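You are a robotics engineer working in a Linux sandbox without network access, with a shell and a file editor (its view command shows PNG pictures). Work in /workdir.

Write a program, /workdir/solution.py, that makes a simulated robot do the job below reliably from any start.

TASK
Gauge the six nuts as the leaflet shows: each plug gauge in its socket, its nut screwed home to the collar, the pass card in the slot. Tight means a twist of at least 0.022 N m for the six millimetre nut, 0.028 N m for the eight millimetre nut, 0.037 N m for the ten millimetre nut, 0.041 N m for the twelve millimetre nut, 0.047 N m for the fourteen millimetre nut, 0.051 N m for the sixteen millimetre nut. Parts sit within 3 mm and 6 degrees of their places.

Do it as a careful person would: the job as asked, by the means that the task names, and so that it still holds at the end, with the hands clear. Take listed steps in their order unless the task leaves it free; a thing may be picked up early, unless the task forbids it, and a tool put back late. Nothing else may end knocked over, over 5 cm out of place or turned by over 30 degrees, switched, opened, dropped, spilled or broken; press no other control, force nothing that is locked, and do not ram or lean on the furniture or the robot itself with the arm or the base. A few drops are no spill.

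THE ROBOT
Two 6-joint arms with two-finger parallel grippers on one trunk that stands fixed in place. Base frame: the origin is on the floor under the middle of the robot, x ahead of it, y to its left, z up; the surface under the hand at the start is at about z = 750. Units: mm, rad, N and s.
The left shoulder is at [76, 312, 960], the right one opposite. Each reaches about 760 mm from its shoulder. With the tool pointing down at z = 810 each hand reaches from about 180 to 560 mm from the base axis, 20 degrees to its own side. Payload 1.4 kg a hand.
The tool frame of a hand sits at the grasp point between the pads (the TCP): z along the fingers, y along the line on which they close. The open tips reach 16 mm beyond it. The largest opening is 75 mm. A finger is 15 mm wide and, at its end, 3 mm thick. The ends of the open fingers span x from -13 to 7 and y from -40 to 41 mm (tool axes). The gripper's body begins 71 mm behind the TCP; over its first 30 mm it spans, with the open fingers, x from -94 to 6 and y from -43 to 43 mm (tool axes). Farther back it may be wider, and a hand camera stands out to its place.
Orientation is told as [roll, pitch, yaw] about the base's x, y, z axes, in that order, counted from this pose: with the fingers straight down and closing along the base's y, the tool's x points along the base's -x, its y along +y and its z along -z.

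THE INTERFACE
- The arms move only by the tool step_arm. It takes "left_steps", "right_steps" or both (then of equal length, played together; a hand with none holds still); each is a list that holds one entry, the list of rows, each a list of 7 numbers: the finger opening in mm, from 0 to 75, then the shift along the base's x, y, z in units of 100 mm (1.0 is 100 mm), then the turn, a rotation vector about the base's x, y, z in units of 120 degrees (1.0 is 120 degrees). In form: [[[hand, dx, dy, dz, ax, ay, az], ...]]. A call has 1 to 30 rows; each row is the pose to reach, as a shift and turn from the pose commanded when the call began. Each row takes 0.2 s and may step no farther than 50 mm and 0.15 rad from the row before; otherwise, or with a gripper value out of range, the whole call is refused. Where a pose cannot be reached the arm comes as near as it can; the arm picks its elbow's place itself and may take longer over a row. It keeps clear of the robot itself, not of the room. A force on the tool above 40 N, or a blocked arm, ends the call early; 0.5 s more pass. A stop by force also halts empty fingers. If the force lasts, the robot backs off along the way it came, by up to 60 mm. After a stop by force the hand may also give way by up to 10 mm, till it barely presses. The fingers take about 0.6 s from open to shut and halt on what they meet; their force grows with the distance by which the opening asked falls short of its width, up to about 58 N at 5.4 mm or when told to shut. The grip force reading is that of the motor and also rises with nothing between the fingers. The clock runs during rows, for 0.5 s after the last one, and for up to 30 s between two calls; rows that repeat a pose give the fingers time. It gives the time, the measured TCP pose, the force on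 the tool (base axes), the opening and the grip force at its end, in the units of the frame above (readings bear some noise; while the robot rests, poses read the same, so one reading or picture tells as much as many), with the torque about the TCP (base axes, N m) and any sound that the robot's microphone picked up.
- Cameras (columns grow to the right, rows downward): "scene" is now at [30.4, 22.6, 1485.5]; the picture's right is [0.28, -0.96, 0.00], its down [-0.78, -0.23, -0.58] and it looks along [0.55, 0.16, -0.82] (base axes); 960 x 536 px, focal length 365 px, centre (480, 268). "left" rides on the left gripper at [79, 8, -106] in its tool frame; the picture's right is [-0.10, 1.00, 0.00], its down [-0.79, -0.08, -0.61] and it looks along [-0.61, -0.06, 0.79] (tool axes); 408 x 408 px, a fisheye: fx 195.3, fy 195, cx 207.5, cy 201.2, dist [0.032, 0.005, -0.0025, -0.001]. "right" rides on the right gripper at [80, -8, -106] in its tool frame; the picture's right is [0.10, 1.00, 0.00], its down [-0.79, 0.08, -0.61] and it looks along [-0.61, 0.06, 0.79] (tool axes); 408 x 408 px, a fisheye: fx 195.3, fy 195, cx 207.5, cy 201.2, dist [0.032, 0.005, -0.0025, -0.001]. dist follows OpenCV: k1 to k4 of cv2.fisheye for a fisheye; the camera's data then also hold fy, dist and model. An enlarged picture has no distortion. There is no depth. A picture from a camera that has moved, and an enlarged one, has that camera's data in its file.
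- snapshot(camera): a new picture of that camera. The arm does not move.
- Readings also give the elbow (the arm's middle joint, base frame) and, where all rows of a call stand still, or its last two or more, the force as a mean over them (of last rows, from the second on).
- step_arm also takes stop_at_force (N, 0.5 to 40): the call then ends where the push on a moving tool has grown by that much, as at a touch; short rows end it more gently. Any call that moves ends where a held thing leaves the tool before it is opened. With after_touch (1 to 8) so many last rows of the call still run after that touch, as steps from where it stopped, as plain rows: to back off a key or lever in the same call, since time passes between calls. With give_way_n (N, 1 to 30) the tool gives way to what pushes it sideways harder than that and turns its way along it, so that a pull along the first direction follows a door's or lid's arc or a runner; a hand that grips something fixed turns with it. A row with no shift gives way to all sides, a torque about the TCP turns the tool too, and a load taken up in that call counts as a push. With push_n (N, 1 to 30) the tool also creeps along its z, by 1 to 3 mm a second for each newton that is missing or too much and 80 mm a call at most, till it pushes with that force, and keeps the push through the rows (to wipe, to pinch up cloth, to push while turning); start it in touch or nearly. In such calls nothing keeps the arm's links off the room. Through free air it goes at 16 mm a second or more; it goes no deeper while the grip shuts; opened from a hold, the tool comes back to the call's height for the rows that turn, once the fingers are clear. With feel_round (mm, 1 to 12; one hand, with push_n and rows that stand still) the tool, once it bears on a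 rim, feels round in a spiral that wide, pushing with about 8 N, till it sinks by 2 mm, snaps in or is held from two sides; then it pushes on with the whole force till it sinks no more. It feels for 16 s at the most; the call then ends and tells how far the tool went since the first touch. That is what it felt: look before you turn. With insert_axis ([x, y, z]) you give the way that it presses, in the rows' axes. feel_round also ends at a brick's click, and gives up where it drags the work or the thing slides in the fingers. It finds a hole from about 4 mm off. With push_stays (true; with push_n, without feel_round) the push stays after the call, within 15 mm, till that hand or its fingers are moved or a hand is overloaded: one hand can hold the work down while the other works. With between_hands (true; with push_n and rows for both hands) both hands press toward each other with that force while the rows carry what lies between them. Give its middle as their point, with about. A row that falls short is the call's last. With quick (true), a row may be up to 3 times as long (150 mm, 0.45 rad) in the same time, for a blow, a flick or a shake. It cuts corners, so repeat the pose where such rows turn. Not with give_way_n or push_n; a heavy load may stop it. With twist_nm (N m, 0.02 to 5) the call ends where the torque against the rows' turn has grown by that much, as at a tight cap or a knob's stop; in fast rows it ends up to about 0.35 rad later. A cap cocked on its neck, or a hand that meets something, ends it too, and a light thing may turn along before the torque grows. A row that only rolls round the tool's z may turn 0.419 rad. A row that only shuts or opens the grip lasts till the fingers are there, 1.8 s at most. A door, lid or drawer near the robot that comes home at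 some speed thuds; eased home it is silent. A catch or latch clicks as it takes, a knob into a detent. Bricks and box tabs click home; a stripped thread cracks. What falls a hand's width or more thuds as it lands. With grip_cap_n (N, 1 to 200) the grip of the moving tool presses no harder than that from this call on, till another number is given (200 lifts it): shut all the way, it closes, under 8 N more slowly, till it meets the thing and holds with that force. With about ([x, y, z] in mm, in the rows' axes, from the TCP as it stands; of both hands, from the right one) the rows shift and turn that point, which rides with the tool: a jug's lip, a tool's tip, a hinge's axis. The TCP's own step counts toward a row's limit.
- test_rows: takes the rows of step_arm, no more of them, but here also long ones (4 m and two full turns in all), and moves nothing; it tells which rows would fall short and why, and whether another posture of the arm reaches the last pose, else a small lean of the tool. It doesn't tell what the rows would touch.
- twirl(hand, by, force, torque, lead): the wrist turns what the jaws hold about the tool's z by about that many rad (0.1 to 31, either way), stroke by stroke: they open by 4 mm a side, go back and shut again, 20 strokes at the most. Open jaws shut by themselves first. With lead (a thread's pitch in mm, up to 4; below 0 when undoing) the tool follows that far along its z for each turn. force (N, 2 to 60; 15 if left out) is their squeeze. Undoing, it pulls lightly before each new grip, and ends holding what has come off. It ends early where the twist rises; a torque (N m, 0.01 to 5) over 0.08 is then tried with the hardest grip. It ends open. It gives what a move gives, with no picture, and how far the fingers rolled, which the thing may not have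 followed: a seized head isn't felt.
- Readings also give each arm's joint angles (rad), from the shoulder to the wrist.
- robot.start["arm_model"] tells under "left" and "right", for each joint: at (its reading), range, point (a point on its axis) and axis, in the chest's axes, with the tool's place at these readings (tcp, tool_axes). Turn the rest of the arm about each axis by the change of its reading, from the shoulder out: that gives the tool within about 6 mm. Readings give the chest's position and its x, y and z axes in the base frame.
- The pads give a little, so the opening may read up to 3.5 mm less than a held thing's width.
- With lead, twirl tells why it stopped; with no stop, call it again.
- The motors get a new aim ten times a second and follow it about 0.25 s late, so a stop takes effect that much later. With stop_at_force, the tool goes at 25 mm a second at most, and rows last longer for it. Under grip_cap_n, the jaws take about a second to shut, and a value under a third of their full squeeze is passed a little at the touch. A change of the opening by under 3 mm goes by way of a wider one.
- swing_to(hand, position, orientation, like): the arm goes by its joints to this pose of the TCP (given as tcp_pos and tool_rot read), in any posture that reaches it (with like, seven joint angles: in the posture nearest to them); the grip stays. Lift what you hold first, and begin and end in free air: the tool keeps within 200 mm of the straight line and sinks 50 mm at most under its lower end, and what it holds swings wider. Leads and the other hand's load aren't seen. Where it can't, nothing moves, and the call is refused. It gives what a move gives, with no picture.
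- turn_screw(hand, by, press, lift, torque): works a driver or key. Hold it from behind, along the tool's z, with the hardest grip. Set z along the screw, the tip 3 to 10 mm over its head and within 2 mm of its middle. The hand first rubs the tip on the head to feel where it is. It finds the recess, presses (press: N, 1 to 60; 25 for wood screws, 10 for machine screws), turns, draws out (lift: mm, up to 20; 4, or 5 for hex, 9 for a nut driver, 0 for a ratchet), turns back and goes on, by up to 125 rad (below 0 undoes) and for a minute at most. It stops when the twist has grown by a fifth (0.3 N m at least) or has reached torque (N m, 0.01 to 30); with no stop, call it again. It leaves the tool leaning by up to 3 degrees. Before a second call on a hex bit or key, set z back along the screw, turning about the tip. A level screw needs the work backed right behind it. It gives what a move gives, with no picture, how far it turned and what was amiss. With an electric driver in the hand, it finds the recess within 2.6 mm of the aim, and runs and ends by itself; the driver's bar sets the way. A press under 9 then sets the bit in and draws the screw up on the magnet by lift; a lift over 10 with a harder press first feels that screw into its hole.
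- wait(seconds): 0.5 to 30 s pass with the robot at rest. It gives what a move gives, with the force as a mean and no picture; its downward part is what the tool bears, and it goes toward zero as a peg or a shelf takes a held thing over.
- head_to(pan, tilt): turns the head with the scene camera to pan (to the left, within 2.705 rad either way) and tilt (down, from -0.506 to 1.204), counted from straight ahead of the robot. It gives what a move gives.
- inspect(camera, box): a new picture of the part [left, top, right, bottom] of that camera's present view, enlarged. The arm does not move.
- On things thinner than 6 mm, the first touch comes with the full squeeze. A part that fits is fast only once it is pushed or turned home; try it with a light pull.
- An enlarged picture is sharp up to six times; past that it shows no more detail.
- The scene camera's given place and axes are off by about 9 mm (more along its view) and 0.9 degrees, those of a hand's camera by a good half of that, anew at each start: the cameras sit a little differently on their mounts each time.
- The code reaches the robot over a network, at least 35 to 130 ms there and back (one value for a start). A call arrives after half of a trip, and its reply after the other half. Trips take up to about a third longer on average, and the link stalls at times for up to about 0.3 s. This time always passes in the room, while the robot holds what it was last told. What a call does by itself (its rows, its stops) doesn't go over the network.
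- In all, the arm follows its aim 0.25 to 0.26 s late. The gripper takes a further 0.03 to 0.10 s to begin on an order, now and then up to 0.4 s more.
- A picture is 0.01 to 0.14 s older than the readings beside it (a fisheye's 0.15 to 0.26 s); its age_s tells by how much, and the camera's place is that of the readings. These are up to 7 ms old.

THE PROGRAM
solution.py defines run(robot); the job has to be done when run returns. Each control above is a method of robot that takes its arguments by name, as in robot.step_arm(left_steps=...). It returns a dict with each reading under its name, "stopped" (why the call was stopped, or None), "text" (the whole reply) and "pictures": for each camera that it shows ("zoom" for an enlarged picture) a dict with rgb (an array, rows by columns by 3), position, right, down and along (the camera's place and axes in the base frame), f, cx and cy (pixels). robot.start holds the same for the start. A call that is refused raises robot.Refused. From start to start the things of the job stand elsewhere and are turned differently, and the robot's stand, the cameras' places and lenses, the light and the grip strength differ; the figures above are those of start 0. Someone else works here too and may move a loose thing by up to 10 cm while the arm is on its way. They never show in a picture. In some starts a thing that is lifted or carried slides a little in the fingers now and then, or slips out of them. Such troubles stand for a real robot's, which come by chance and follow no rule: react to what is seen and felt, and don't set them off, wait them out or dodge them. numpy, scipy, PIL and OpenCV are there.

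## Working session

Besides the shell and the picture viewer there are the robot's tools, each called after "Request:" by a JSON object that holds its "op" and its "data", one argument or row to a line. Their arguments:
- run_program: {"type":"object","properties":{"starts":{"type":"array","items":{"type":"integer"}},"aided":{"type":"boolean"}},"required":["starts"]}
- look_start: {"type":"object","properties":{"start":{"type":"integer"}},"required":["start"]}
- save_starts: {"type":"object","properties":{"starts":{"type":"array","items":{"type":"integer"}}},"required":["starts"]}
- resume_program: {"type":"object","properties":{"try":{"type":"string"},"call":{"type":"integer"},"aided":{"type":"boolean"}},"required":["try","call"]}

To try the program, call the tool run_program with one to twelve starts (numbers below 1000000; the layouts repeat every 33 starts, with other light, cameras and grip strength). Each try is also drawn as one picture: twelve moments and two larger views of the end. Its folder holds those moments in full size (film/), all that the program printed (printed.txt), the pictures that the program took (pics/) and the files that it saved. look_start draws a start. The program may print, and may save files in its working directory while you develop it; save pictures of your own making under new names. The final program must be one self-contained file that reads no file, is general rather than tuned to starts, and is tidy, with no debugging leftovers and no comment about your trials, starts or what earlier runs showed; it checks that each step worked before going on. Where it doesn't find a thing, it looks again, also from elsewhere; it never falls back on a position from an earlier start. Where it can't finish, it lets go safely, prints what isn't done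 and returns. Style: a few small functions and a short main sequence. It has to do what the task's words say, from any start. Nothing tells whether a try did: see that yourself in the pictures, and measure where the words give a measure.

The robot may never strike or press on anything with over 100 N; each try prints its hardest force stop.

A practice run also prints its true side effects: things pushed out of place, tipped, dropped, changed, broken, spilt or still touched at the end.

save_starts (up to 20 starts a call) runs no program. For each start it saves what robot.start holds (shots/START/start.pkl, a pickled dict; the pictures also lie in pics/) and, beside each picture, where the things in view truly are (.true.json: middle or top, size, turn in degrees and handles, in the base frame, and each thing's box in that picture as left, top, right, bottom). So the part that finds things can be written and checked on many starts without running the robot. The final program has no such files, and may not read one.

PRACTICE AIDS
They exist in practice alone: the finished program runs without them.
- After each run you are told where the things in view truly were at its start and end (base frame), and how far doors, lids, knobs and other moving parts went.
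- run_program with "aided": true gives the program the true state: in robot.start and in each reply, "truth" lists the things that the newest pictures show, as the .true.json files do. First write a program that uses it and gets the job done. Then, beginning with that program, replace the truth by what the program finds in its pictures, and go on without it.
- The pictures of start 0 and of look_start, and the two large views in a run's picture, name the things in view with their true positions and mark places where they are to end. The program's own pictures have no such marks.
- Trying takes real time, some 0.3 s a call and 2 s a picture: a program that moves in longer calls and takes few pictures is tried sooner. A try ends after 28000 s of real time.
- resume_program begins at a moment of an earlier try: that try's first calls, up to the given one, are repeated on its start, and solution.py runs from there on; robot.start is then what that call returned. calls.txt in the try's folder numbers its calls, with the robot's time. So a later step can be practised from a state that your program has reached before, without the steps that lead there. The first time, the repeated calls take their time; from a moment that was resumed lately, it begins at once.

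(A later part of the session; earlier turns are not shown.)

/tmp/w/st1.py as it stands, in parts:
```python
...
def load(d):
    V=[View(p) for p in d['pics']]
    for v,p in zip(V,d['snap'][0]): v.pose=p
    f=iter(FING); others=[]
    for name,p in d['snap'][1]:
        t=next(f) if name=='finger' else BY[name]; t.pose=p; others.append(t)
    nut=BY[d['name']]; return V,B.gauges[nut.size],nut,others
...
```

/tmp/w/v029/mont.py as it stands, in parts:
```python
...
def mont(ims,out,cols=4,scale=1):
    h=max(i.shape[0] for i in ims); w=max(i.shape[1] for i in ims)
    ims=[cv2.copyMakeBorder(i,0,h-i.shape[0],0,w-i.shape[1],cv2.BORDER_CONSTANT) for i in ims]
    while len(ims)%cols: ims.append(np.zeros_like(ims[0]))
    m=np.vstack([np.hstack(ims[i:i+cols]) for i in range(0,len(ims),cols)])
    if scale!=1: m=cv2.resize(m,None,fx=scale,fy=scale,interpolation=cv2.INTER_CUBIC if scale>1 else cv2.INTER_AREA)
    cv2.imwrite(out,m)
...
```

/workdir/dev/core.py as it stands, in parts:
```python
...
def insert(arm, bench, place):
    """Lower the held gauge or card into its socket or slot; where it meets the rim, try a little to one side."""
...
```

```bash
cd /workdir/dev; cat p8_nuts.py p9_main.py; cat build.sh pack.py hooks.py dev.py tools.py ed.py mont.py
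```

```text
# ---------------------------------------------------------------- screwing the nuts on

SWEEP = 30 * DEG
FINGER_TIGHT = 12  # N of grip; the jaws ride up the flats at more than twice the twist that is asked for


def on_stud(gauge, height, heading):
    return pose(apply(gauge.pose, (0, 0, height)), (0, 0, heading))


def look_at_stud(arm, bench, gauge):
    return sight(arm, bench, bench.fixture, apply(gauge.pose, (0, 0, gauge.length)))


def is_caught(arm, bench, gauge):
    """Pull lightly: a nut that is in the thread takes the gauge along."""
    standing, start = gauge.pose, arm.tool
    rise(arm, 6)
    views = look_at_stud(arm, bench, gauge)
    fits = []
    for lift in (0, arm.tool[2, 3] - start[2, 3]):
        gauge.pose = up(lift) @ standing
        fits.append(refit(views, gauge, bench.things + arm.fingers, (.5, .5, 1, .015, .015, .06)))
    gauge.pose = standing
    if fits[1] > fits[0]:
        lower(arm, start, np.inf, 8)
    return fits[1] > fits[0]


def start_thread(arm, bench, gauge, heading):
    """Set the held nut on the stud, and turn it under a light push till the thread has caught."""
    nut = arm.held

    def hand(height, turn):
        return on_stud(gauge, gauge.length + height, heading + turn) @ inv(arm.in_hand)

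    travel(arm, hand(0, SWEEP))
    sight(arm, bench, bench.fixture, nut.pose[:3, 3])
    for _ in range(5):
        arm.settle(hand(12, SWEEP), 2)
        refit(look_at_stud(arm, bench, gauge), gauge, bench.things + arm.fingers, IN_SOCKET)
        arm.settle(hand(5, SWEEP), 1)
        lower(arm, hand(-3, SWEEP), 3.5, 11)
        pressed = (arm.goal - hand(0, SWEEP))[2, 3]
        arm.follow([hand(pressed, turn) for turn in np.linspace(SWEEP, -SWEEP, 9)])
        if is_caught(arm, bench, gauge):
            release(arm)
            bench.fitted.append(nut)
            thread_left(arm, bench, gauge, nut)
            return rise(arm, 25)
        arm.go(hand(12, -SWEEP))
    raise Trouble(f"the {nut.name} does not catch the thread")


def thread_left(arm, bench, gauge, nut):
    """How far the nut is from the collar."""
    if refit_on_stud(look_at_stud(arm, bench, gauge), bench, nut, bench.things + arm.fingers, ALONG_STUD) < .5:
        raise Trouble(f"the {nut.name} is not on its gauge")
    return height_on(gauge, nut) - COLLAR_TOP


def stroke(arm, nut, arc, careful):
    """Swing the open hand back and turn the nut on by a sixth. Returns whether it forced the jaws apart."""
    arm.follow(between(arm.goal, arc[0]) + arc, open_width(nut, True))
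    arm.steer(arc[-1], .5)
    if not careful:
        arm.follow(arc[-1:] * 2 + arc[::-1], 0, grip_cap_n=FINGER_TIGHT)
        return False
    arm.grip(0, FINGER_TIGHT)
    narrowest = arm.gap
    for first in range(len(arc) - 2, 0, -2):
        arm.follow([arc[first], arc[first - 1]])
        if arm.gap - narrowest > .05 * nut.width:
            return True
        narrowest = min(narrowest, arm.gap)
    return False


def flats_from(heading, nut, lowest):
    """The turn from that heading, not below the lowest, at which the jaws are square to the nut's flats."""
    return (heading_of(nut.pose) - heading - lowest) % (2 * SWEEP) + lowest


def screw_home(arm, bench, nut, grip, heading):
    """Run the nut down to the collar, slowly at the last, till it has twice refused to turn there."""
    gauge, advance, refusals = bench.gauges[nut.size], PITCH[nut.size] / 6, 0
    end_of_stroke = spin(heading - SWEEP - heading_of(nut.pose)) @ grip
    hover(arm, bench, nut, end_of_stroke, open_width(nut, True))
    descend(arm, bench, nut, end_of_stroke)
    left = thread_left(arm, bench, gauge, nut)
    for _ in range(14):
        quick = 0 if refusals else int(np.clip((left - .5) / advance, 0, 12))
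        for start in [min(flats_from(heading, nut, -.3), SWEEP)] + [SWEEP] * ((quick or 6) - 1):
            turns = np.linspace(-SWEEP, start, 9)
            arc = [on_stud(gauge, COLLAR_TOP + max(left, 0), heading + turn) @ grip for turn in turns]
            tight = stroke(arm, nut, arc, not quick)
            if tight:
                break
            left -= advance
        arm.grip(open_width(nut, True))
        nut.pose = on_stud(gauge, COLLAR_TOP + max(left, 0), heading_of(arm.tool @ inv(grip)))
        left = thread_left(arm, bench, gauge, nut)
        refusals = refusals + 1 if tight and left < .8 else 0
        if refusals == 2:
            return
    raise Trouble(f"the {nut.name} did not come tight at the collar")


def centre_gauge(arm, bench, nut, grip, heading):
    """Tightening has turned the gauge through the play of its socket: ease it back, together with its nut."""
    gauge = bench.gauges[nut.size]
    for allowed in (2.5, 2.5, 3.5, 5):
        off = out_of_square(bench, gauge)
        if abs(off) < allowed * DEG:
            return
        square = heading + flats_from(heading, nut, -SWEEP - off / 2)
        arm.settle(on_stud(gauge, COLLAR_TOP, square) @ grip, 1.2)
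        arm.grip(0, FINGER_TIGHT / 2)
        arm.go(on_stud(gauge, COLLAR_TOP, square + off) @ grip)
        arm.grip(open_width(nut, True))
        nut.pose = nut.pose @ spin(off / 2)
        thread_left(arm, bench, gauge, nut)
    raise Trouble(f"the {gauge.name} does not stand square in its socket")


# ---------------------------------------------------------------- the job

GAUGE_ORDER, NUT_ORDER = (16, 14, 12, 10, 8, 6), (12, 14, 16, 6, 8, 10)
GAUGE_GRIPS, CARD_GRIPS = (46, 52), (50, 53)  # the heights at which they may be held


def set_up(arms, bench):
    """Clear the head's view, and find the things."""
    for arm in arms:
        arm.go(resting(arm), opening=50)
        arm.calibrate()
    for head in HEAD_POSES:
        bench.look(*head)
        try:
            return bench.survey()
        except Trouble as trouble:
            print("Mishap:", trouble)
    raise Trouble("the things were not found on the bench")


def take_bearings(arms, bench, fixture):
    """Let each arm find itself over the fixture."""
    middle = apply(fixture.pose, (0, 0, FIXTURE_TOP))
    for arm in arms:
        toward = middle - (60, 300 * arm.side, middle[2])
        travel(arm, hand_pose(middle - 90 * unit(toward), np.arctan2(toward[1], toward[0]), .35))
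        sight(arm, bench, fixture, middle + (0, 0, 30))
        park(arm)


def fetch(arms, bench, part, heights, targets, **room):
    """Have the part in a hand. Returns the arm and the best of the targets."""
    for arm in arms:
        if arm.held is part:
            things = bench.obstacles(part, room.get("mate"))
            return arm, ease(arm, part, inv(arm.in_hand), targets, things, room.get("sweep", (0,)))[1]
    for _ in range(3):
        arm, grip, target = choose_grip(arms, bench, part, heights, targets, **room)
        if hover(arm, bench, part, grip, open_width(part)):
            break
    else:
        raise Trouble(f"the flats of the {part.name} are not seen clearly")
    pick(arm, bench, part, grip)
    return arm, target


def seat_gauge(arms, bench, gauge):
    if gauge not in bench.fitted:
        arm, target = fetch(arms, bench, gauge, GAUGE_GRIPS, ways_round(bench.socket(gauge), 6))
        insert(arm, bench, target)


def slot_places(arm, bench):
    """The card in its slot, either way round. At the end of the arm's reach it leans a little towards the robot."""
    slot = bench.socket(bench.card)
    elbow = arm.joints_for(slot @ spin(np.pi) @ TAKING)[2]
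    lean = np.interp(elbow, (.9, 1.1), (3 * DEG, 0))
    return ways_round(pose(slot[:3, 3], (0, -lean, 0)) @ spin(heading_of(slot)), 2)


def seat_card(arms, bench, card):
    """Where neither arm reaches both the holder and the slot with ease, the left passes the card to the right."""
    left, right = arms
    targets = slot_places(right, bench)
    if card in bench.in_holder:
        direct = max([option[0] for option in grip_options(arms, bench, card, CARD_GRIPS, targets)], default=-3)
        if direct < min(2, ease(left, card, GIVING, [card.pose], bench.obstacles(card))[0]):
            park(right)
            hover(left, bench, card, GIVING, open_width(card))
            pick(left, bench, card, GIVING)
    if left.held and ease(left, card, inv(left.in_hand), targets, bench.obstacles(card))[0] < -3:
        hand_over(left, right, bench)
    if card not in bench.fitted:
        arm, target = fetch(arms, bench, card, CARD_GRIPS, targets)
        insert(arm, bench, target)


def screw_on(arms, bench, nut):
    gauge = bench.gauges[nut.size]
    height, targets = max(.6 * nut.length, 15), ways_round(gauge.pose @ up(COLLAR_TOP), 24)
    room = dict(sweep=(-SWEEP, 0, SWEEP), mate=gauge)
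    if nut not in bench.fitted:
        arm, target = fetch(arms, bench, nut, (height, height + 3, height + 6), targets, **room)
        start_thread(arm, bench, gauge, heading_of(target))
    arm, grip, target = choose_grip(arms, bench, nut, (height,), targets, **room)
    screw_home(arm, bench, nut, grip, heading_of(target))
    centre_gauge(arm, bench, nut, grip, heading_of(target))
    rise(arm, 25)


def persist(arms, bench, step, part):
    """Do the step; after a mishap get clear, look at the bench again and take the step up anew."""
    for attempt in range(5):
        try:
            if attempt:
                for arm in reversed(arms):
                    withdraw(arm)
                bench.look(*HEAD_POSES[attempt // 2])
                bench.review()
            return step(arms, bench, part)
        except (Trouble, bench.robot.Refused) as trouble:
            print("Mishap:", trouble)
    raise Trouble(f"gave up at the {part.name}")


def stand_down(arms, bench):
    """End with empty hands, clear of everything."""
    for arm in reversed(arms):
        for move in (withdraw, lambda arm: arm.held and put_back(arm, bench), withdraw):
            try:
                move(arm)
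            except (Trouble, bench.robot.Refused) as trouble:
                print("Mishap:", trouble)


def run(robot):
    bench, arms = Bench(robot), [Arm(robot, "left"), Arm(robot, "right")]
    steps = [(seat_gauge, bench.gauges[size]) for size in GAUGE_ORDER]
    steps += [(screw_on, bench.nuts[size]) for size in NUT_ORDER] + [(seat_card, bench.card)]
    try:
        set_up(arms, bench)
        persist(arms, bench, take_bearings, bench.fixture)
        while steps:
            persist(arms, bench, *steps[0])
            steps.pop(0)
    except (Trouble, robot.Refused) as trouble:
        print("Stopped:", trouble)
    stand_down(arms, bench)
    print("Not done: " + ", ".join(part.name for _, part in steps) if steps else "All six nuts are gauged.")
#!/bin/bash
cd /workdir/dev; cat p[0-9]*_*.py > core.py
"""Packs core and the logging hooks into one self-contained development solution."""
import sys
out=['import sys, types','SOURCES = {}']
for m in ('core','mont','tools','dev','hooks'):
    s=open(f'/workdir/dev/{m}.py').read().replace("sys.path.insert(0,'/workdir/dev')","pass")
    out.append(f'SOURCES[{m!r}] = {s!r}')
out.append('''for name, source in SOURCES.items():
    module = sys.modules[name] = types.ModuleType(name)
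    exec(compile(source, name, "exec"), module.__dict__)
import core, hooks
hooks.PICS[0] = False
run = hooks.session(core.run)
''')
open('/workdir/solution.py','w').write('\n'.join(out))
"""Development logging: wraps functions of core."""
from dev import *
import traceback, functools
DBG=open('dbg.txt','w'); RB=[None]; PICS=[True]
def say(*a):
    print(RB[0].n,*a,file=DBG,flush=True)
def f1(v): return '['+' '.join('%.1f'%x for x in v)+']'
def miss(a,goal):
    v=as_vector(a.tool@inv(goal)); return f1(np.r_[(a.tool-goal)[:3,3],v[3:]/DEG])
def tname(part):
    n=part.name
    if 'gauge' in n: return NAMES[int(n[1:].split()[0])]+' plug'
    if 'nut' in n: return WORDS[int(n[1:].split()[0])]+' milli'
    return 'pass card' if 'card' in n else n
def tru(part):
    for t in getattr(RB[0],'truth',[]):
        if t['name'].startswith(tname(part)) or (' ' not in part.name or 'card' in part.name) and tname(part) in t['name']: return f"true {t['centre']} yaw {t['yaw']} tilt {t.get('tilt')}"
    return ''
def hook(owner,name):
    def deco(f):
        orig=getattr(owner,name)
        @functools.wraps(orig)
        def g(*a,**k): return f(orig,*a,**k)
        setattr(owner,name,g)
    return deco
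@hook(core,'sight')
def _(o,arm,bench,base,point,*a,**k):
    before=arm.tool; ih=arm.in_hand
    try: V=o(arm,bench,base,point,*a,**k)
    except Trouble as e: say('  sight FAILED',e); raise
    others=bench.things+arm.fingers
    say('  sight',arm.name[0],base and base.name,f1(vec(inv(before)@arm.tool)),base and 'q%.2f n%d'%agreement(V,base,others))
    if PICS[0]:
        for i,v in enumerate(V): show(RB[0],v,[t for t in bench.things if t.pose is not None]+arm.fingers,others,'ab'[i])
    return V
@hook(core,'refit')
def _(o,views,part,*a,**k):
    before=part.pose; q=o(views,part,*a,**k)
    say('    refit',part.name,'q%.2f'%q,f1(vec(up(-part.pivot)@inv(before)@part.pose@up(part.pivot))),'at',f1(apply(part.pose,(0,0,part.length/2))),tru(part)); return q
@hook(core.Arm,'settle')
def _(o,arm,goal,within,*a,**k):
    n=RB[0].n; r=o(arm,goal,within,*a,**k); say('  settle',RB[0].n-n,miss(arm,goal),'trim',f1(arm.trim*1e3)); return r
@hook(core.Arm,'grip')
def _(o,arm,*a,**k):
    b=arm.tool; o(arm,*a,**k); say('  grip',a,'gap',arm.gap,miss(arm,b))
@hook(core.Arm,'take')
def _(o,arm,reply):
    arm.reply=reply; o(arm,reply)
    L=[l for l in reply['text'].split('\n') if not l.startswith(('t:','left_','right_','chest','head','left joints','right joints'))] if reply is not RB[0].start else []
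    if L or reply.get('stopped'): say('  TEXT',reply.get('stopped'),L)
@hook(core,'rise')
def _(o,arm,h,*a,**k):
    g=up(h)@arm.tool; o(arm,h,*a,**k); say('  rise',round(h),miss(arm,g),'gap',arm.gap)
@hook(core,'lower')
def _(o,arm,goal,*a,**k):
    n=RB[0].n; r=o(arm,goal,*a,**k); say('  lower',RB[0].n-n,miss(arm,goal),'lag',f1((arm.aim-arm.read)[:3,3])); return r
@hook(core,'choose_grip')
def _(o,arms,bench,part,*a,**k):
    n=RB[0].n; r=o(arms,bench,part,*a,**k); g=r[1]
    say('PLAN',part.name,r[0].name,'lean %.0f'%(np.arctan2(g[0,2],-g[2,2])/DEG),'h %.0f'%apply(g,GRIP)[2],'calls',RB[0].n-n,'t',r[0].reply['t']); return r
@hook(core,'persist')
def _(o,arms,bench,step,part):
    w=bench.wide; checkpoint(RB[0],part.name.replace(' ','')[:5],(bench,arms)); return o(arms,bench,step,part)
def session(main):
    def run(robot):
        rb=RB[0]=Log(robot); t0=time.time()
        try: main(rb)
        except Exception as e: say(traceback.format_exc()); print('EXC',rb.n,repr(e))
        finally: rb.save(); print('calls',rb.n,'real',round(time.time()-t0))
    return run
class Replay:
    """Feeds the logged replies of a run again."""
    Refused=Exception
    def __init__(s,run,start,first=0): s.log=loadlog(run,start); s.start=s.log[0][2]; s.n=0; s.first=first
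    def __getattr__(s,n):
        def f(**k):
            s.n+=1; name,_,r=s.log[s.n-s.first]
            assert name==n,(s.n,name,n)
            if r.get('truth'): s.truth=r['truth']
            return r
        if n=='truth': return []
        return f
@hook(core,'stroke')
def _(o,arm,nut,arc,careful):
    gaps=[]; f=arm.follow
    def g(*a,**k): f(*a,**k); gaps.append((arm.gap,miss(arm,a[0][-1]),arm.reply[arm.name+'_torque'][2]))
    arm.follow=g
    try: r=o(arm,nut,arc,careful)
    finally: del arm.follow
    say('  stroke',int(careful),'start',gaps[0][1],'end',gaps[-1][1],[x[0] for x in gaps[1:]],[x[2] for x in gaps[1:]],r); return r
for name in ('thread_left','is_caught'):
    @hook(core,name)
    def _(o,*a,name=name,**k):
        r=o(*a,**k); say(' ',name.upper(),round(float(r),2)); return r
def slot(tag):
    k=0
    while True:
        try: os.mkdir(f'/tmp/slot_{tag}_{k}'); return k
        except FileExistsError: k+=1
@hook(core,'withdraw')
def _(o,arm):
    if arm.name=='right':
        say('WITHDRAW',[(t['name'][:9],t['centre'],t['yaw'],t.get('tilt')) for t in getattr(RB[0],'truth',[])])
    o(arm)
def _print(*a): print(RB[0].n,*a); say(*a)
core.print=_print
@hook(core.Bench,'review')
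def _(o,b):
    o(b)
    for t in b.things: say('   review',t.name,None if t.pose is None else f1(apply(t.pose,(0,0,t.length/2))),tru(t))
import sys,os,copy; sys.path.insert(0,'/workdir/dev')
from tools import *
class Log:
    def __init__(s,robot): s.robot=robot; s.log=[('start',{},robot.start)]; s.start=robot.start; s.Refused=robot.Refused; s.n=0; s.truth=[]
    def __getattr__(s,n):
        def f(**k):
            s.n+=1
            r=getattr(s.robot,n)(**k); s.log.append((n,k,{a:b for a,b in r.items() if a!='pictures' or n in('inspect','snapshot')})); s.last=r
            if r.get('truth'): s.truth=r['truth']
            return r
        return f
    def save(s): pickle.dump(s.log,open('log.pkl','wb'))
class P(pickle.Pickler):
    def persistent_id(s,o): return "robot" if type(o).__name__ in ("Log","Replay") else None
def checkpoint(rb,name,state):
    P(open(f'ck_{name}.pkl','wb')).dump((rb.n,state)); open('ck.txt','a').write(f'{name} {rb.n}; ')
def restore(rb,run,name,start=None):
    u=pickle.Unpickler(open(rundir(run,start)+f'/ck_{name}.pkl','rb')); u.persistent_load=lambda k:rb
    rb.n,state=u.load(); return state
def show(rb,view,bodies,others,tag=''):
    im=draw(view,bodies,others,1.5,True); cv2.putText(im,f'{rb.n} {tag}',(2,14),0,.5,(0,255,255),1); cv2.imwrite(f'v{rb.n:04d}{tag}.jpg',im)
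def truth(rb,word):
    for t in rb.truth:
        if word in t['name']: return t
def fix(rb,b,arm,anchors,point,wide=False,loose={},half=45):
    point=np.array(point,float); others=b.things+arm.fingers; before=arm.tool; was={k:k.pose for k in loose}
    V=[arm.view(point-(0,0,45),105)]
    if not wide: V.append(arm.view(point,half))
    if wide: V[0].pose=inv(search(V[0],anchors,others,V[0].pose,[8,8,8,.05,.05,.05]))@V[0].pose
    align(V,dict.fromkeys(anchors),others,(6,6,6,.04,.04,.04))
    arm.learn(V[0].pose@inv(V[0].on_hand))
    was={k:k.pose for k in loose}
    if loose: align(V[-1:],loose,others)
    print(rb.n,'fix',vec(inv(before)@arm.tool),[round(float(agreement(V,a,others)[0]),2) for a in [anchors[0],*loose]],*[vec(inv(was[k])@k.pose) for k in loose])
    if arm.held in loose: arm.in_hand=inv(arm.tool)@arm.held.pose
    for i,v in enumerate(V): show(rb,v,anchors+list(loose)+arm.fingers,others,'ab'[i])
    return V
def rep(rb,arm,tag,goal):
    L=[l for l in arm.reply['text'].split('\n') if not l.startswith(('t:','left_','right_','chest','head','left joints','right joints'))]
    print(rb.n,tag,'miss',vec(pose(-goal[:3,3])@arm.tool@inv(goal)@pose(goal[:3,3])),'F',arm.force,'Mz',arm.reply[arm.name+'_torque'][2],'gap',arm.gap,arm.reply['stopped'] or '',L or '')
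def facing(a,T,off=0):
    rad=np.arctan2(T[1,3]-300*a.side,T[0,3]-60)+off
    return T@spin(np.round(wrap(rad-heading_of(T))/(60*DEG))*60*DEG)
import pickle, glob, time, cv2, numpy as np
import core
from core import *
from mont import mont
np.set_printoptions(precision=2, suppress=True, linewidth=200)
def rundir(run,start=None):
    return glob.glob(f'/workdir/runs/{run:03d}_start{start if start is not None else "*"}')[0]
def loadlog(run,start=None): return pickle.load(open(rundir(run,start)+'/log.pkl','rb'))
def pictures(log):
    out=[];last=None
    for i,(n,k,r) in enumerate(log):
        if 't' in r: last=r
        if n=='inspect': out.append(dict(i=i,cam=k['camera'],pic=r['pictures']['zoom'],state=last,truth=r.get('truth')))
    return out
def draw(view,bodies,others=(),scale=2,flip=False):
    im=cv2.resize(view.image[...,::-1].clip(0,255).astype(np.uint8),None,fx=scale,fy=scale,interpolation=cv2.INTER_CUBIC)
    for b in bodies:
        if b.pose is None: continue
        local,found,n,w=match_edges(view,b,others,3)
        px=view.pixels(apply(b.pose,local)); ok=(norm(px-found,axis=1)<1.2)&(w>0)
        for p,o in zip((px+.5)*scale-.5,ok):
            cv2.circle(im,(int(round(p[0]*16)),int(round(p[1]*16))),12,(0,255,0) if o else (255,0,255),-1,cv2.LINE_AA,4)
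    return im[::-1,::-1].copy() if flip else im
def vec(T):
    v=as_vector(T); v[3:]/=DEG; return v
NAMES=dict(zip(SIZES,('white','yellow','red','green','blue','purple')))
WORDS=dict(zip(SIZES,('six','eight','ten','twelve','fourteen','sixteen')))
def sub(f,*pairs):
    f='/workdir/dev/'+f; s=open(f).read()
    for a,b in pairs:
        assert s.count(a)>=1,(f,a)
        s=s.replace(a,b)
    open(f,'w').write(s)
def cut(f,a,b,new):
    f='/workdir/dev/'+f; s=open(f).read(); i=s.index(a); j=s.index(b,i+1) if b else len(s)
    open(f,'w').write(s[:i]+new+s[j:])

def rep(f,a,b): sub(f,(a,b))
import sys,cv2,numpy as np,glob,os
def mont(ims,out,cols=4,scale=1):
    h=max(i.shape[0] for i in ims); w=max(i.shape[1] for i in ims)
    ims=[cv2.copyMakeBorder(i,0,h-i.shape[0],0,w-i.shape[1],cv2.BORDER_CONSTANT) for i in ims]
    while len(ims)%cols: ims.append(np.zeros_like(ims[0]))
    m=np.vstack([np.hstack(ims[i:i+cols]) for i in range(0,len(ims),cols)])
    if scale!=1: m=cv2.resize(m,None,fx=scale,fy=scale,interpolation=cv2.INTER_CUBIC if scale>1 else cv2.INTER_AREA)
    cv2.imwrite(out,m)
if __name__=='__main__':
    run=sys.argv[1]; cols=int(sys.argv[2]); scale=float(sys.argv[3])
    d=glob.glob(f'/workdir/runs/{int(run):03d}_*')[0]
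    ims=[]
    for n in sys.argv[4:]:
        f=glob.glob(f'{d}/pics/{int(n):03d}_*.png')[0]
        im=cv2.imread(f); cv2.putText(im,n,(2,12),0,.45,(0,255,255),1); ims.append(im)
    mont(ims,'/workdir/pics/a.png',cols,scale)
```

```bash
cd /workdir/runs; for s in 332 334 339; do echo == $s; cat 031_start$s/printed.txt | head -40; ls 031_start$s | head -20; done; ls 031_start332/pics | grep png | tail -70 | tr '\n' ' '; echo; ls 031_start334/pics | grep png | tr '\n' ' '
```

```text
== 332
Mishap: the right arm fell short (stopped in row 10 (right hand): the held thing left the tool; the commanded pose is now the measured one)
Mishap: the M14 nut is not where it was
Mishap: the M14 nut is not where it was
Mishap: the M14 nut is not where it was
Mishap: the M14 nut is not where it was
Stopped: gave up at the M14 nut
Not done: M14 nut, M16 nut, M6 nut, M8 nut, M10 nut, pass card
calls.txt
film
film.png
pics
printed.txt
solution.py
== 334
Mishap: the left arm fell short (stopped in row 8 (left hand): the held thing left the tool; the commanded pose is now the measured one)
Mishap: the M16 gauge was not found
Mishap: the M16 gauge was not found
Mishap: the M16 gauge was not found
Mishap: the M16 gauge was not found
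Stopped: gave up at the M16 gauge
Not done: M16 gauge, M14 gauge, M12 gauge, M10 gauge, M8 gauge, M6 gauge, M12 nut, M14 nut, M16 nut, M6 nut, M8 nut, M10 nut, pass card
calls.txt
film
film.png
pics
printed.txt
solution.py
== 339
Mishap: the right arm fell short (stopped in row 9 (right hand): the held thing left the tool; the commanded pose is now the measured one)
Mishap: there is no room to move the M16 nut
Mishap: there is no room to move the M16 nut
Mishap: there is no room to move the M16 nut
Mishap: there is no room to move the M16 nut
Stopped: gave up at the M16 nut
Not done: M16 nut, M6 nut, M8 nut, M10 nut, pass card
calls.txt
film
film.png
pics
printed.txt
solution.py
295_zoom.png 299_zoom.png 300_zoom.png 330_zoom.png 331_zoom.png 335_zoom.png 336_zoom.png 341_zoom.png 342_zoom.png 353_zoom.png 354_zoom.png 359_zoom.png 360_zoom.png 383_zoom.png 384_zoom.png 391_zoom.png 392_zoom.png 395_zoom.png 396_zoom.png 409_zoom.png 410_zoom.png 413_zoom.png 414_zoom.png 436_zoom.png 437_zoom.png 444_zoom.png 445_zoom.png 456_zoom.png 457_zoom.png 462_zoom.png 463_zoom.png 467_zoom.png 468_zoom.png 498_zoom.png 499_zoom.png 528_zoom.png 529_zoom.png 552_zoom.png 553_zoom.png 566_zoom.png 567_zoom.png 574_zoom.png 575_zoom.png 581_zoom.png 582_zoom.png 593_zoom.png 594_zoom.png 598_zoom.png 599_zoom.png 614_scene.png 615_zoom.png 616_zoom.png 617_zoom.png 636_zoom.png 637_zoom.png 644_scene.png 645_zoom.png 646_zoom.png 656_zoom.png 657_zoom.png 664_scene.png 665_zoom.png 666_zoom.png 704_zoom.png 705_zoom.png 711_scene.png 712_zoom.png 713_zoom.png 726_zoom.png 727_zoom.png 
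000_left.png 000_right.png 000_scene.png 004_zoom.png 009_zoom.png 011_scene.png 012_zoom.png 013_zoom.png 014_zoom.png 019_zoom.png 020_zoom.png 027_zoom.png 028_zoom.png 035_zoom.png 036_zoom.png 039_zoom.png 040_zoom.png 058_scene.png 059_zoom.png 060_zoom.png 061_zoom.png 062_zoom.png 065_scene.png 066_zoom.png 067_zoom.png 068_zoom.png 069_zoom.png 072_scene.png 073_zoom.png 074_zoom.png 075_zoom.png 076_zoom.png 079_scene.png 080_zoom.png 081_zoom.png 082_zoom.png 083_zoom.png 
```

```bash
cd /workdir/runs; python3 - <<'E'
import cv2,sys
sys.path.insert(0,'/workdir/dev')
from mont import mont
def L(s,n,k='zoom'):
    im=cv2.imread(f'031_start{s}/pics/{n:03d}_{k}.png'); cv2.putText(im,f'{s} {n}',(2,14),0,.5,(0,255,255),1); print(im.shape); return im
mont([L(332,616),L(332,636),L(332,637),L(334,59),L(334,61),L(339,823)],'/workdir/pics/a.png',3)
E
ls 031_start339/pics | grep png | tail -32 | tr '\n' ' '
```

```text
(536, 960, 3)
(408, 408, 3)
(408, 408, 3)
(536, 960, 3)
(536, 960, 3)
(536, 960, 3)
750_zoom.png 771_zoom.png 772_zoom.png 779_zoom.png 780_zoom.png 790_zoom.png 791_zoom.png 801_zoom.png 802_zoom.png 806_zoom.png 807_zoom.png 821_scene.png 822_zoom.png 823_zoom.png 824_zoom.png 825_zoom.png 826_zoom.png 827_zoom.png 828_zoom.png 830_scene.png 831_zoom.png 832_zoom.png 834_scene.png 835_zoom.png 836_zoom.png 837_zoom.png 838_zoom.png 839_zoom.png 840_zoom.png 842_scene.png 843_zoom.png 844_zoom.png 
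```

View /workdir/pics/a.png

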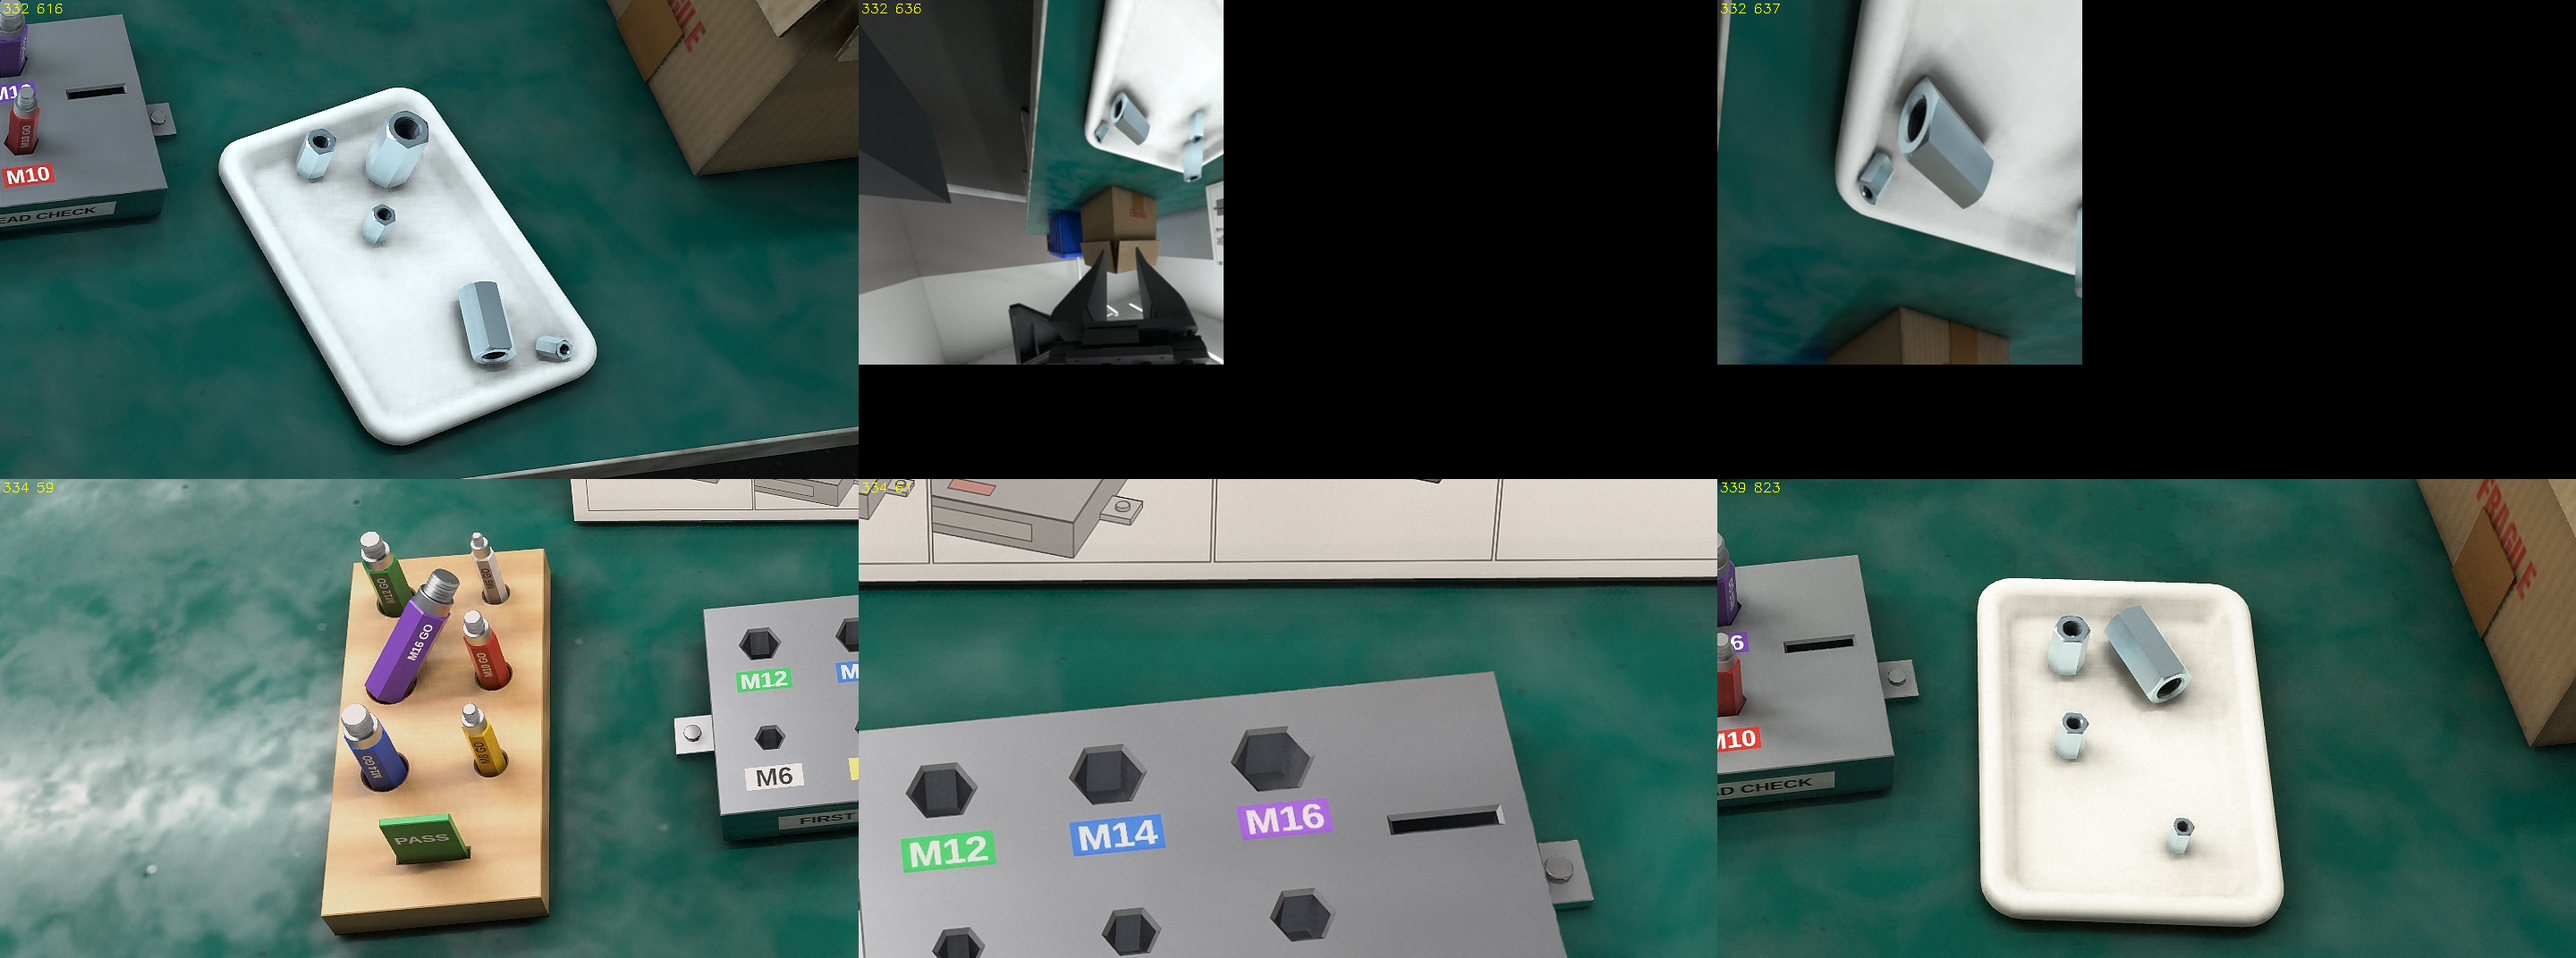

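View /workdir/runs/031_start334/film.png

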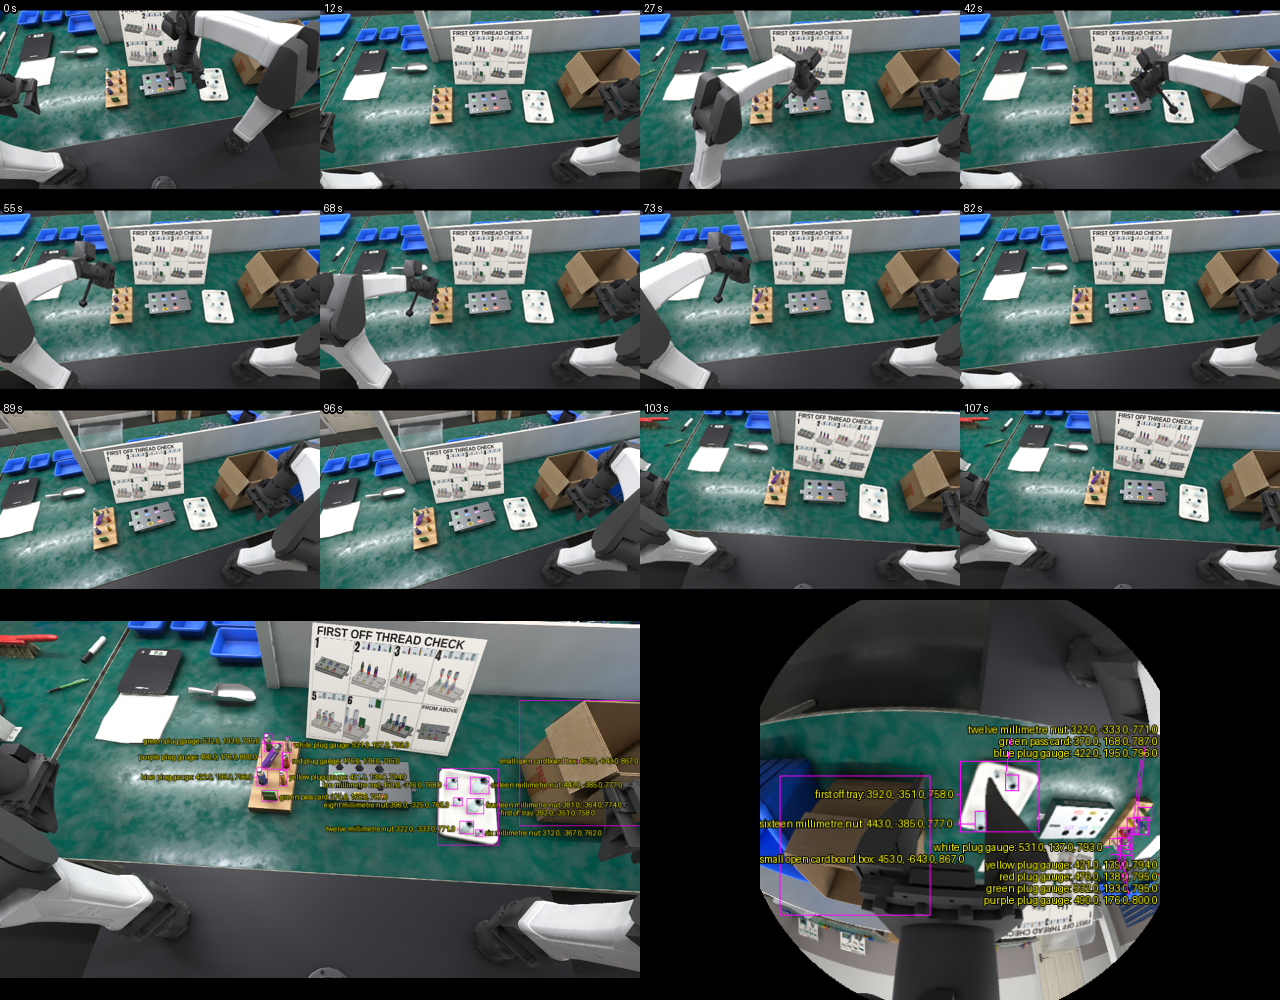

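```bash
cd /workdir; ls shots | sort -n | tr '\n' ' '; ls shots/0 shots/0/pics; python3 -c "
import json,glob
d=json.load(open(glob.glob('shots/0/pics/*scene*.true.json')[0]))
print(type(d))
for t in (d if isinstance(d,list) else d.get('things',d)): print(t)
" | cut -c1-400; cat dev/t_plan.py dev/t_lay.py dev/t_mc.py; ls /tmp/w | head -100; ls runs | awk -F_ '{print $1}' | uniq -c | tr '\n' ' '; df -h /workdir /tmp | cat
```

```text
0 1 2 3 4 5 6 7 8 9 10 11 shots/0:
pics
start.pkl

shots/0/pics:
000_left.json
000_left.png
000_left.true.json
000_right.json
000_right.png
000_right.true.json
000_scene.json
000_scene.png
000_scene.true.json
<class 'dict'>
{'name': 'white plug gauge', 'centre': [509.0, 216.0, 793.0], 'size': [13.0, 11.0, 75.0], 'yaw': -70.0, 'tilt': 0, 'foot_top_z': [756.0, 831.0], 'box': [454, 254, 461, 272]}
{'name': 'yellow plug gauge', 'centre': [406.0, 179.0, 794.0], 'size': [15.0, 13.0, 76.0], 'yaw': -70.0, 'tilt': 0, 'foot_top_z': [756.0, 832.0], 'box': [455, 296, 463, 314]}
{'name': 'red plug gauge', 'centre': [458.0, 198.0, 795.0], 'size': [17.0, 15.0, 78.0], 'yaw': -70.0, 'tilt': 0, 'foot_top_z': [756.0, 833.0], 'box': [454, 273, 462, 293]}
{'name': 'green plug gauge', 'centre': [490.0, 269.0, 795.0], 'size': [20.0, 17.0, 79.0], 'yaw': -70.0, 'tilt': 0, 'foot_top_z': [756.0, 835.0], 'box': [428, 254, 438, 274]}
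{'name': 'blue plug gauge', 'centre': [387.0, 232.0, 796.0], 'size': [22.0, 19.0, 80.0], 'yaw': -70.0, 'tilt': 0, 'foot_top_z': [756.0, 836.0], 'box': [427, 295, 439, 317]}
{'name': 'purple plug gauge', 'centre': [438.0, 250.0, 796.0], 'size': [24.0, 21.0, 80.0], 'yaw': -70.0, 'tilt': 0, 'foot_top_z': [756.0, 836.0], 'box': [427, 273, 439, 295]}
{'name': 'green pass card', 'centre': [347.0, 188.0, 787.0], 'size': [34.0, 4.0, 62.0], 'yaw': -70.0, 'tilt': 0, 'foot_top_z': [756.0, 818.0], 'box': [437, 322, 455, 335]}
{'name': 'six millimetre nut', 'centre': [450.0, -294.0, 762.0], 'size': [12.0, 10.0, 18.0], 'yaw': 41.0, 'tilt': 0, 'foot_top_z': [753.0, 771.0], 'box': [677, 348, 686, 356]}
{'name': 'eight millimetre nut', 'centre': [506.0, -230.0, 765.0], 'size': [15.0, 13.0, 24.0], 'yaw': -105.0, 'tilt': 0, 'foot_top_z': [753.0, 777.0], 'box': [646, 315, 656, 325]}
{'name': 'ten millimetre nut', 'centre': [539.0, -240.0, 768.0], 'size': [20.0, 17.0, 30.0], 'yaw': -87.0, 'tilt': 0, 'foot_top_z': [753.0, 783.0], 'box': [650, 301, 664, 315]}
{'name': 'twelve millimetre nut', 'centre': [429.0, -245.0, 771.0], 'size': [22.0, 19.0, 36.0], 'yaw': -87.0, 'tilt': 0, 'foot_top_z': [753.0, 789.0], 'box': [651, 345, 668, 361]}
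{'name': 'fourteen millimetre nut', 'centre': [494.0, -279.0, 774.0], 'size': [25.0, 22.0, 42.0], 'yaw': -77.0, 'tilt': 0, 'foot_top_z': [753.0, 795.0], 'box': [667, 320, 687, 338]}
{'name': 'sixteen millimetre nut', 'centre': [541.0, -292.0, 777.0], 'size': [28.0, 24.0, 48.0], 'yaw': -87.0, 'tilt': 0, 'foot_top_z': [753.0, 801.0], 'box': [672, 301, 694, 320]}
{'name': 'small open cardboard box', 'centre': [503.0, -543.0, 867.0], 'size': [268.0, 227.0, 235.0], 'yaw': 90.0, 'tilt': 0, 'foot_top_z': [750.0, 985.0], 'box': [741, 246, 960, 421]}
{'name': 'first off tray', 'centre': [485.0, -269.0, 758.0], 'size': [146.0, 206.0, 16.0], 'yaw': -87.0, 'tilt': 0, 'foot_top_z': [750.0, 766.0], 'box': [633, 289, 710, 387]}
{'name': 'wooden gauge holder', 'centre': [425.0, 215.0, 763.0], 'size': [110.0, 220.0, 26.0], 'yaw': -70.0, 'tilt': 0, 'foot_top_z': [750.0, 776.0], 'box': [420, 259, 474, 352]}
from dev import *
class RB: pass
def layout(st):
    _,arms=restore(RB(),11,'survey',st); A=list(arms.values()); b=Bench(None); P=pickle.load(open(f'/tmp/w/lay{st}.pkl','rb'))
    for t in b.things: t.pose=P[t.name]
    return b,A
if __name__=='__main__':
  for st in range(66,78):
    b,A=layout(st); F=b.fixture; t0=time.time(); out=[]
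    def show(tag,f):
        try:
            m,a,g,s,t=f(); lean=np.arctan2(g[0,2],-g[2,2])/DEG
            out.append(f'{tag}:{a.name[0]}{lean:.0f}/{m:.0f}'); return t
        except Trouble as e: out.append(f'{tag}:FAIL')
    for s in (16,14,12,10,8,6):
        g=b.gauges[s]; place=F.pose@pose((*SOCKETS[s],SOCKET_FLOOR)); g.pose=place
    for s in (12,14,16,6,8,10):
        n=b.nuts[s]; g=b.gauges[s]; place=g.pose@up(COLLAR_TOP); h=max(n.length*.6,15)
        uv=apply(inv(b.tray.pose),n.pose[:3,3])[:2]
        show(f'n{s}({abs(uv[0]):.0f},{abs(uv[1]):.0f})',lambda:choose_grip(A,b,n,(h,h+3),ways_round(place,24),np.array([-30,0,30])*DEG,g)); n.pose=place
    place=F.pose@pose((*SLOT,SOCKET_FLOOR))
    show('card',lambda:choose_grip(A,b,b.card,(50,),ways_round(place,2)))
    print(st,' '.join(out),round(time.time()-t0))
from dev import *
class RB: pass
for st in range(66,78):
    b,arms=restore(RB(),11,'survey',st); F=b.fixture.pose
    f=lambda T:vec(T)[[0,1,5]].round(0)
    print(st,'fix',f(F),'holder',f(b.holder.pose),(b.holder.pose-F)[:2,3].round(0),'tray',f(b.tray.pose),(b.tray.pose-F)[:2,3].round(0))
from dev import *
class RB: pass
def world(it,R):
    U=R.uniform
    b,arms=restore(RB(),20,'passc',(165,166,167,168,170,173,175,176)[it%8]); F=b.fixture
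    c=np.array([R.choice([438,488,538]),R.choice([-140,-90,-40,10]),750.]); new=pose(c,(0,0,-np.pi/2)); mv=new@inv(F.pose); F.pose=new
    for p in b.fitted: p.pose=mv@p.pose
    b.put(b.holder,pose(c+(U(-110,20),U(170,280),0),(0,0,(-90+U(-32,32))*DEG)))
    b.tray.pose=pose(c+(U(-115,5),U(-285,-225),0),(0,0,(90+U(-35,35))*DEG))
    return b,arms,c
if __name__=='__main__':
  R=np.random.default_rng(1)
  for it in range(200):
    b,A,c=world(it,R); card=b.card; T=ways_round(b.socket(card),2)
    o=grip_options(A,b,card,(50,),T)
    if o: continue
    print(it,'F',c[:2],'card',card.pose[:2,3].round(),round(heading_of(card.pose)/DEG))
    things=b.obstacles(card)
    for arm in A:
        for k in (0,1):
            leans=np.arange(-60,100,8)
            for tag,pl in (('take',ways_round(card.pose,2)[k]),('put ',T[k])):
                m=[ease(arm,card,grip_on(50,l*DEG),[pl],things)[0] for l in leans]
                if max(m)>-3: print('   ',arm.name[0],k,tag,' '.join('%3.0f'%max(x,-9) if x>-9 else '  .' for x in m))
a.png
algs.py
b0.txt
b1.txt
bs.py
bs2.py
c1.txt
c2.txt
ck.txt
ck_M16ga.pkl
col.py
coll.py
coll27.py
coll27t.py
core_027.py
ct1.txt
ct2.txt
dbg.txt
dev_025
dev_027
dev_030
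e1.py
e2.py
e3.py
el.npy
el.py
elb.py
elb2.py
err.py
f310.png
f311.png
f311b.png
f54.py
h1.py
h2.py
h3.py
lay100.pkl
lay101.pkl
lay102.pkl
lay103.pkl
lay105.pkl
lay66.pkl
lay67.pkl
lay68.pkl
lay69.pkl
lay70.pkl
lay71.pkl
lay72.pkl
lay73.pkl
lay74.pkl
lay75.pkl
lay76.pkl
lay77.pkl
lay99.pkl
lg.py
log.pkl
m1.txt
m2.txt
mc2.py
mc3.py
mc4.py
mc5.py
mc5.txt
mv.py
near.py
o310.png
o310.py
o311.png
o311.py
o311b.py
o311c.py
o311d.py
o311e.py
o311f.py
o321.py
o321b.py
o321c.py
o321d.py
o329.py
op.py
op2.py
pa.txt
pa5.txt
pa8.txt
plan_all.py
rank.py
rank2.py
ref.pkl
rp.py
scenes.pkl
sights
slides.py
slips.png
slips2.png
smoke.py
solution_027_packed.py
solution_030.py
solution_031.py
st1.py
st2.py
      1 001       1 003       1 004      12 005       4 006       1 007       1 008       1 009       1 010      12 011       4 012       3 013       1 014       6 015       6 016      12 017       6 018       1 019      12 020       3 021       6 022       4 023      11 024      11 025       6 026      12 027      12 028      12 029      12 030      12 031 Filesystem      Size  Used Avail Use% Mounted on
/dev/vda        252G   25G   57G  31% /
/dev/vda        252G   25G   57G  31% /
```

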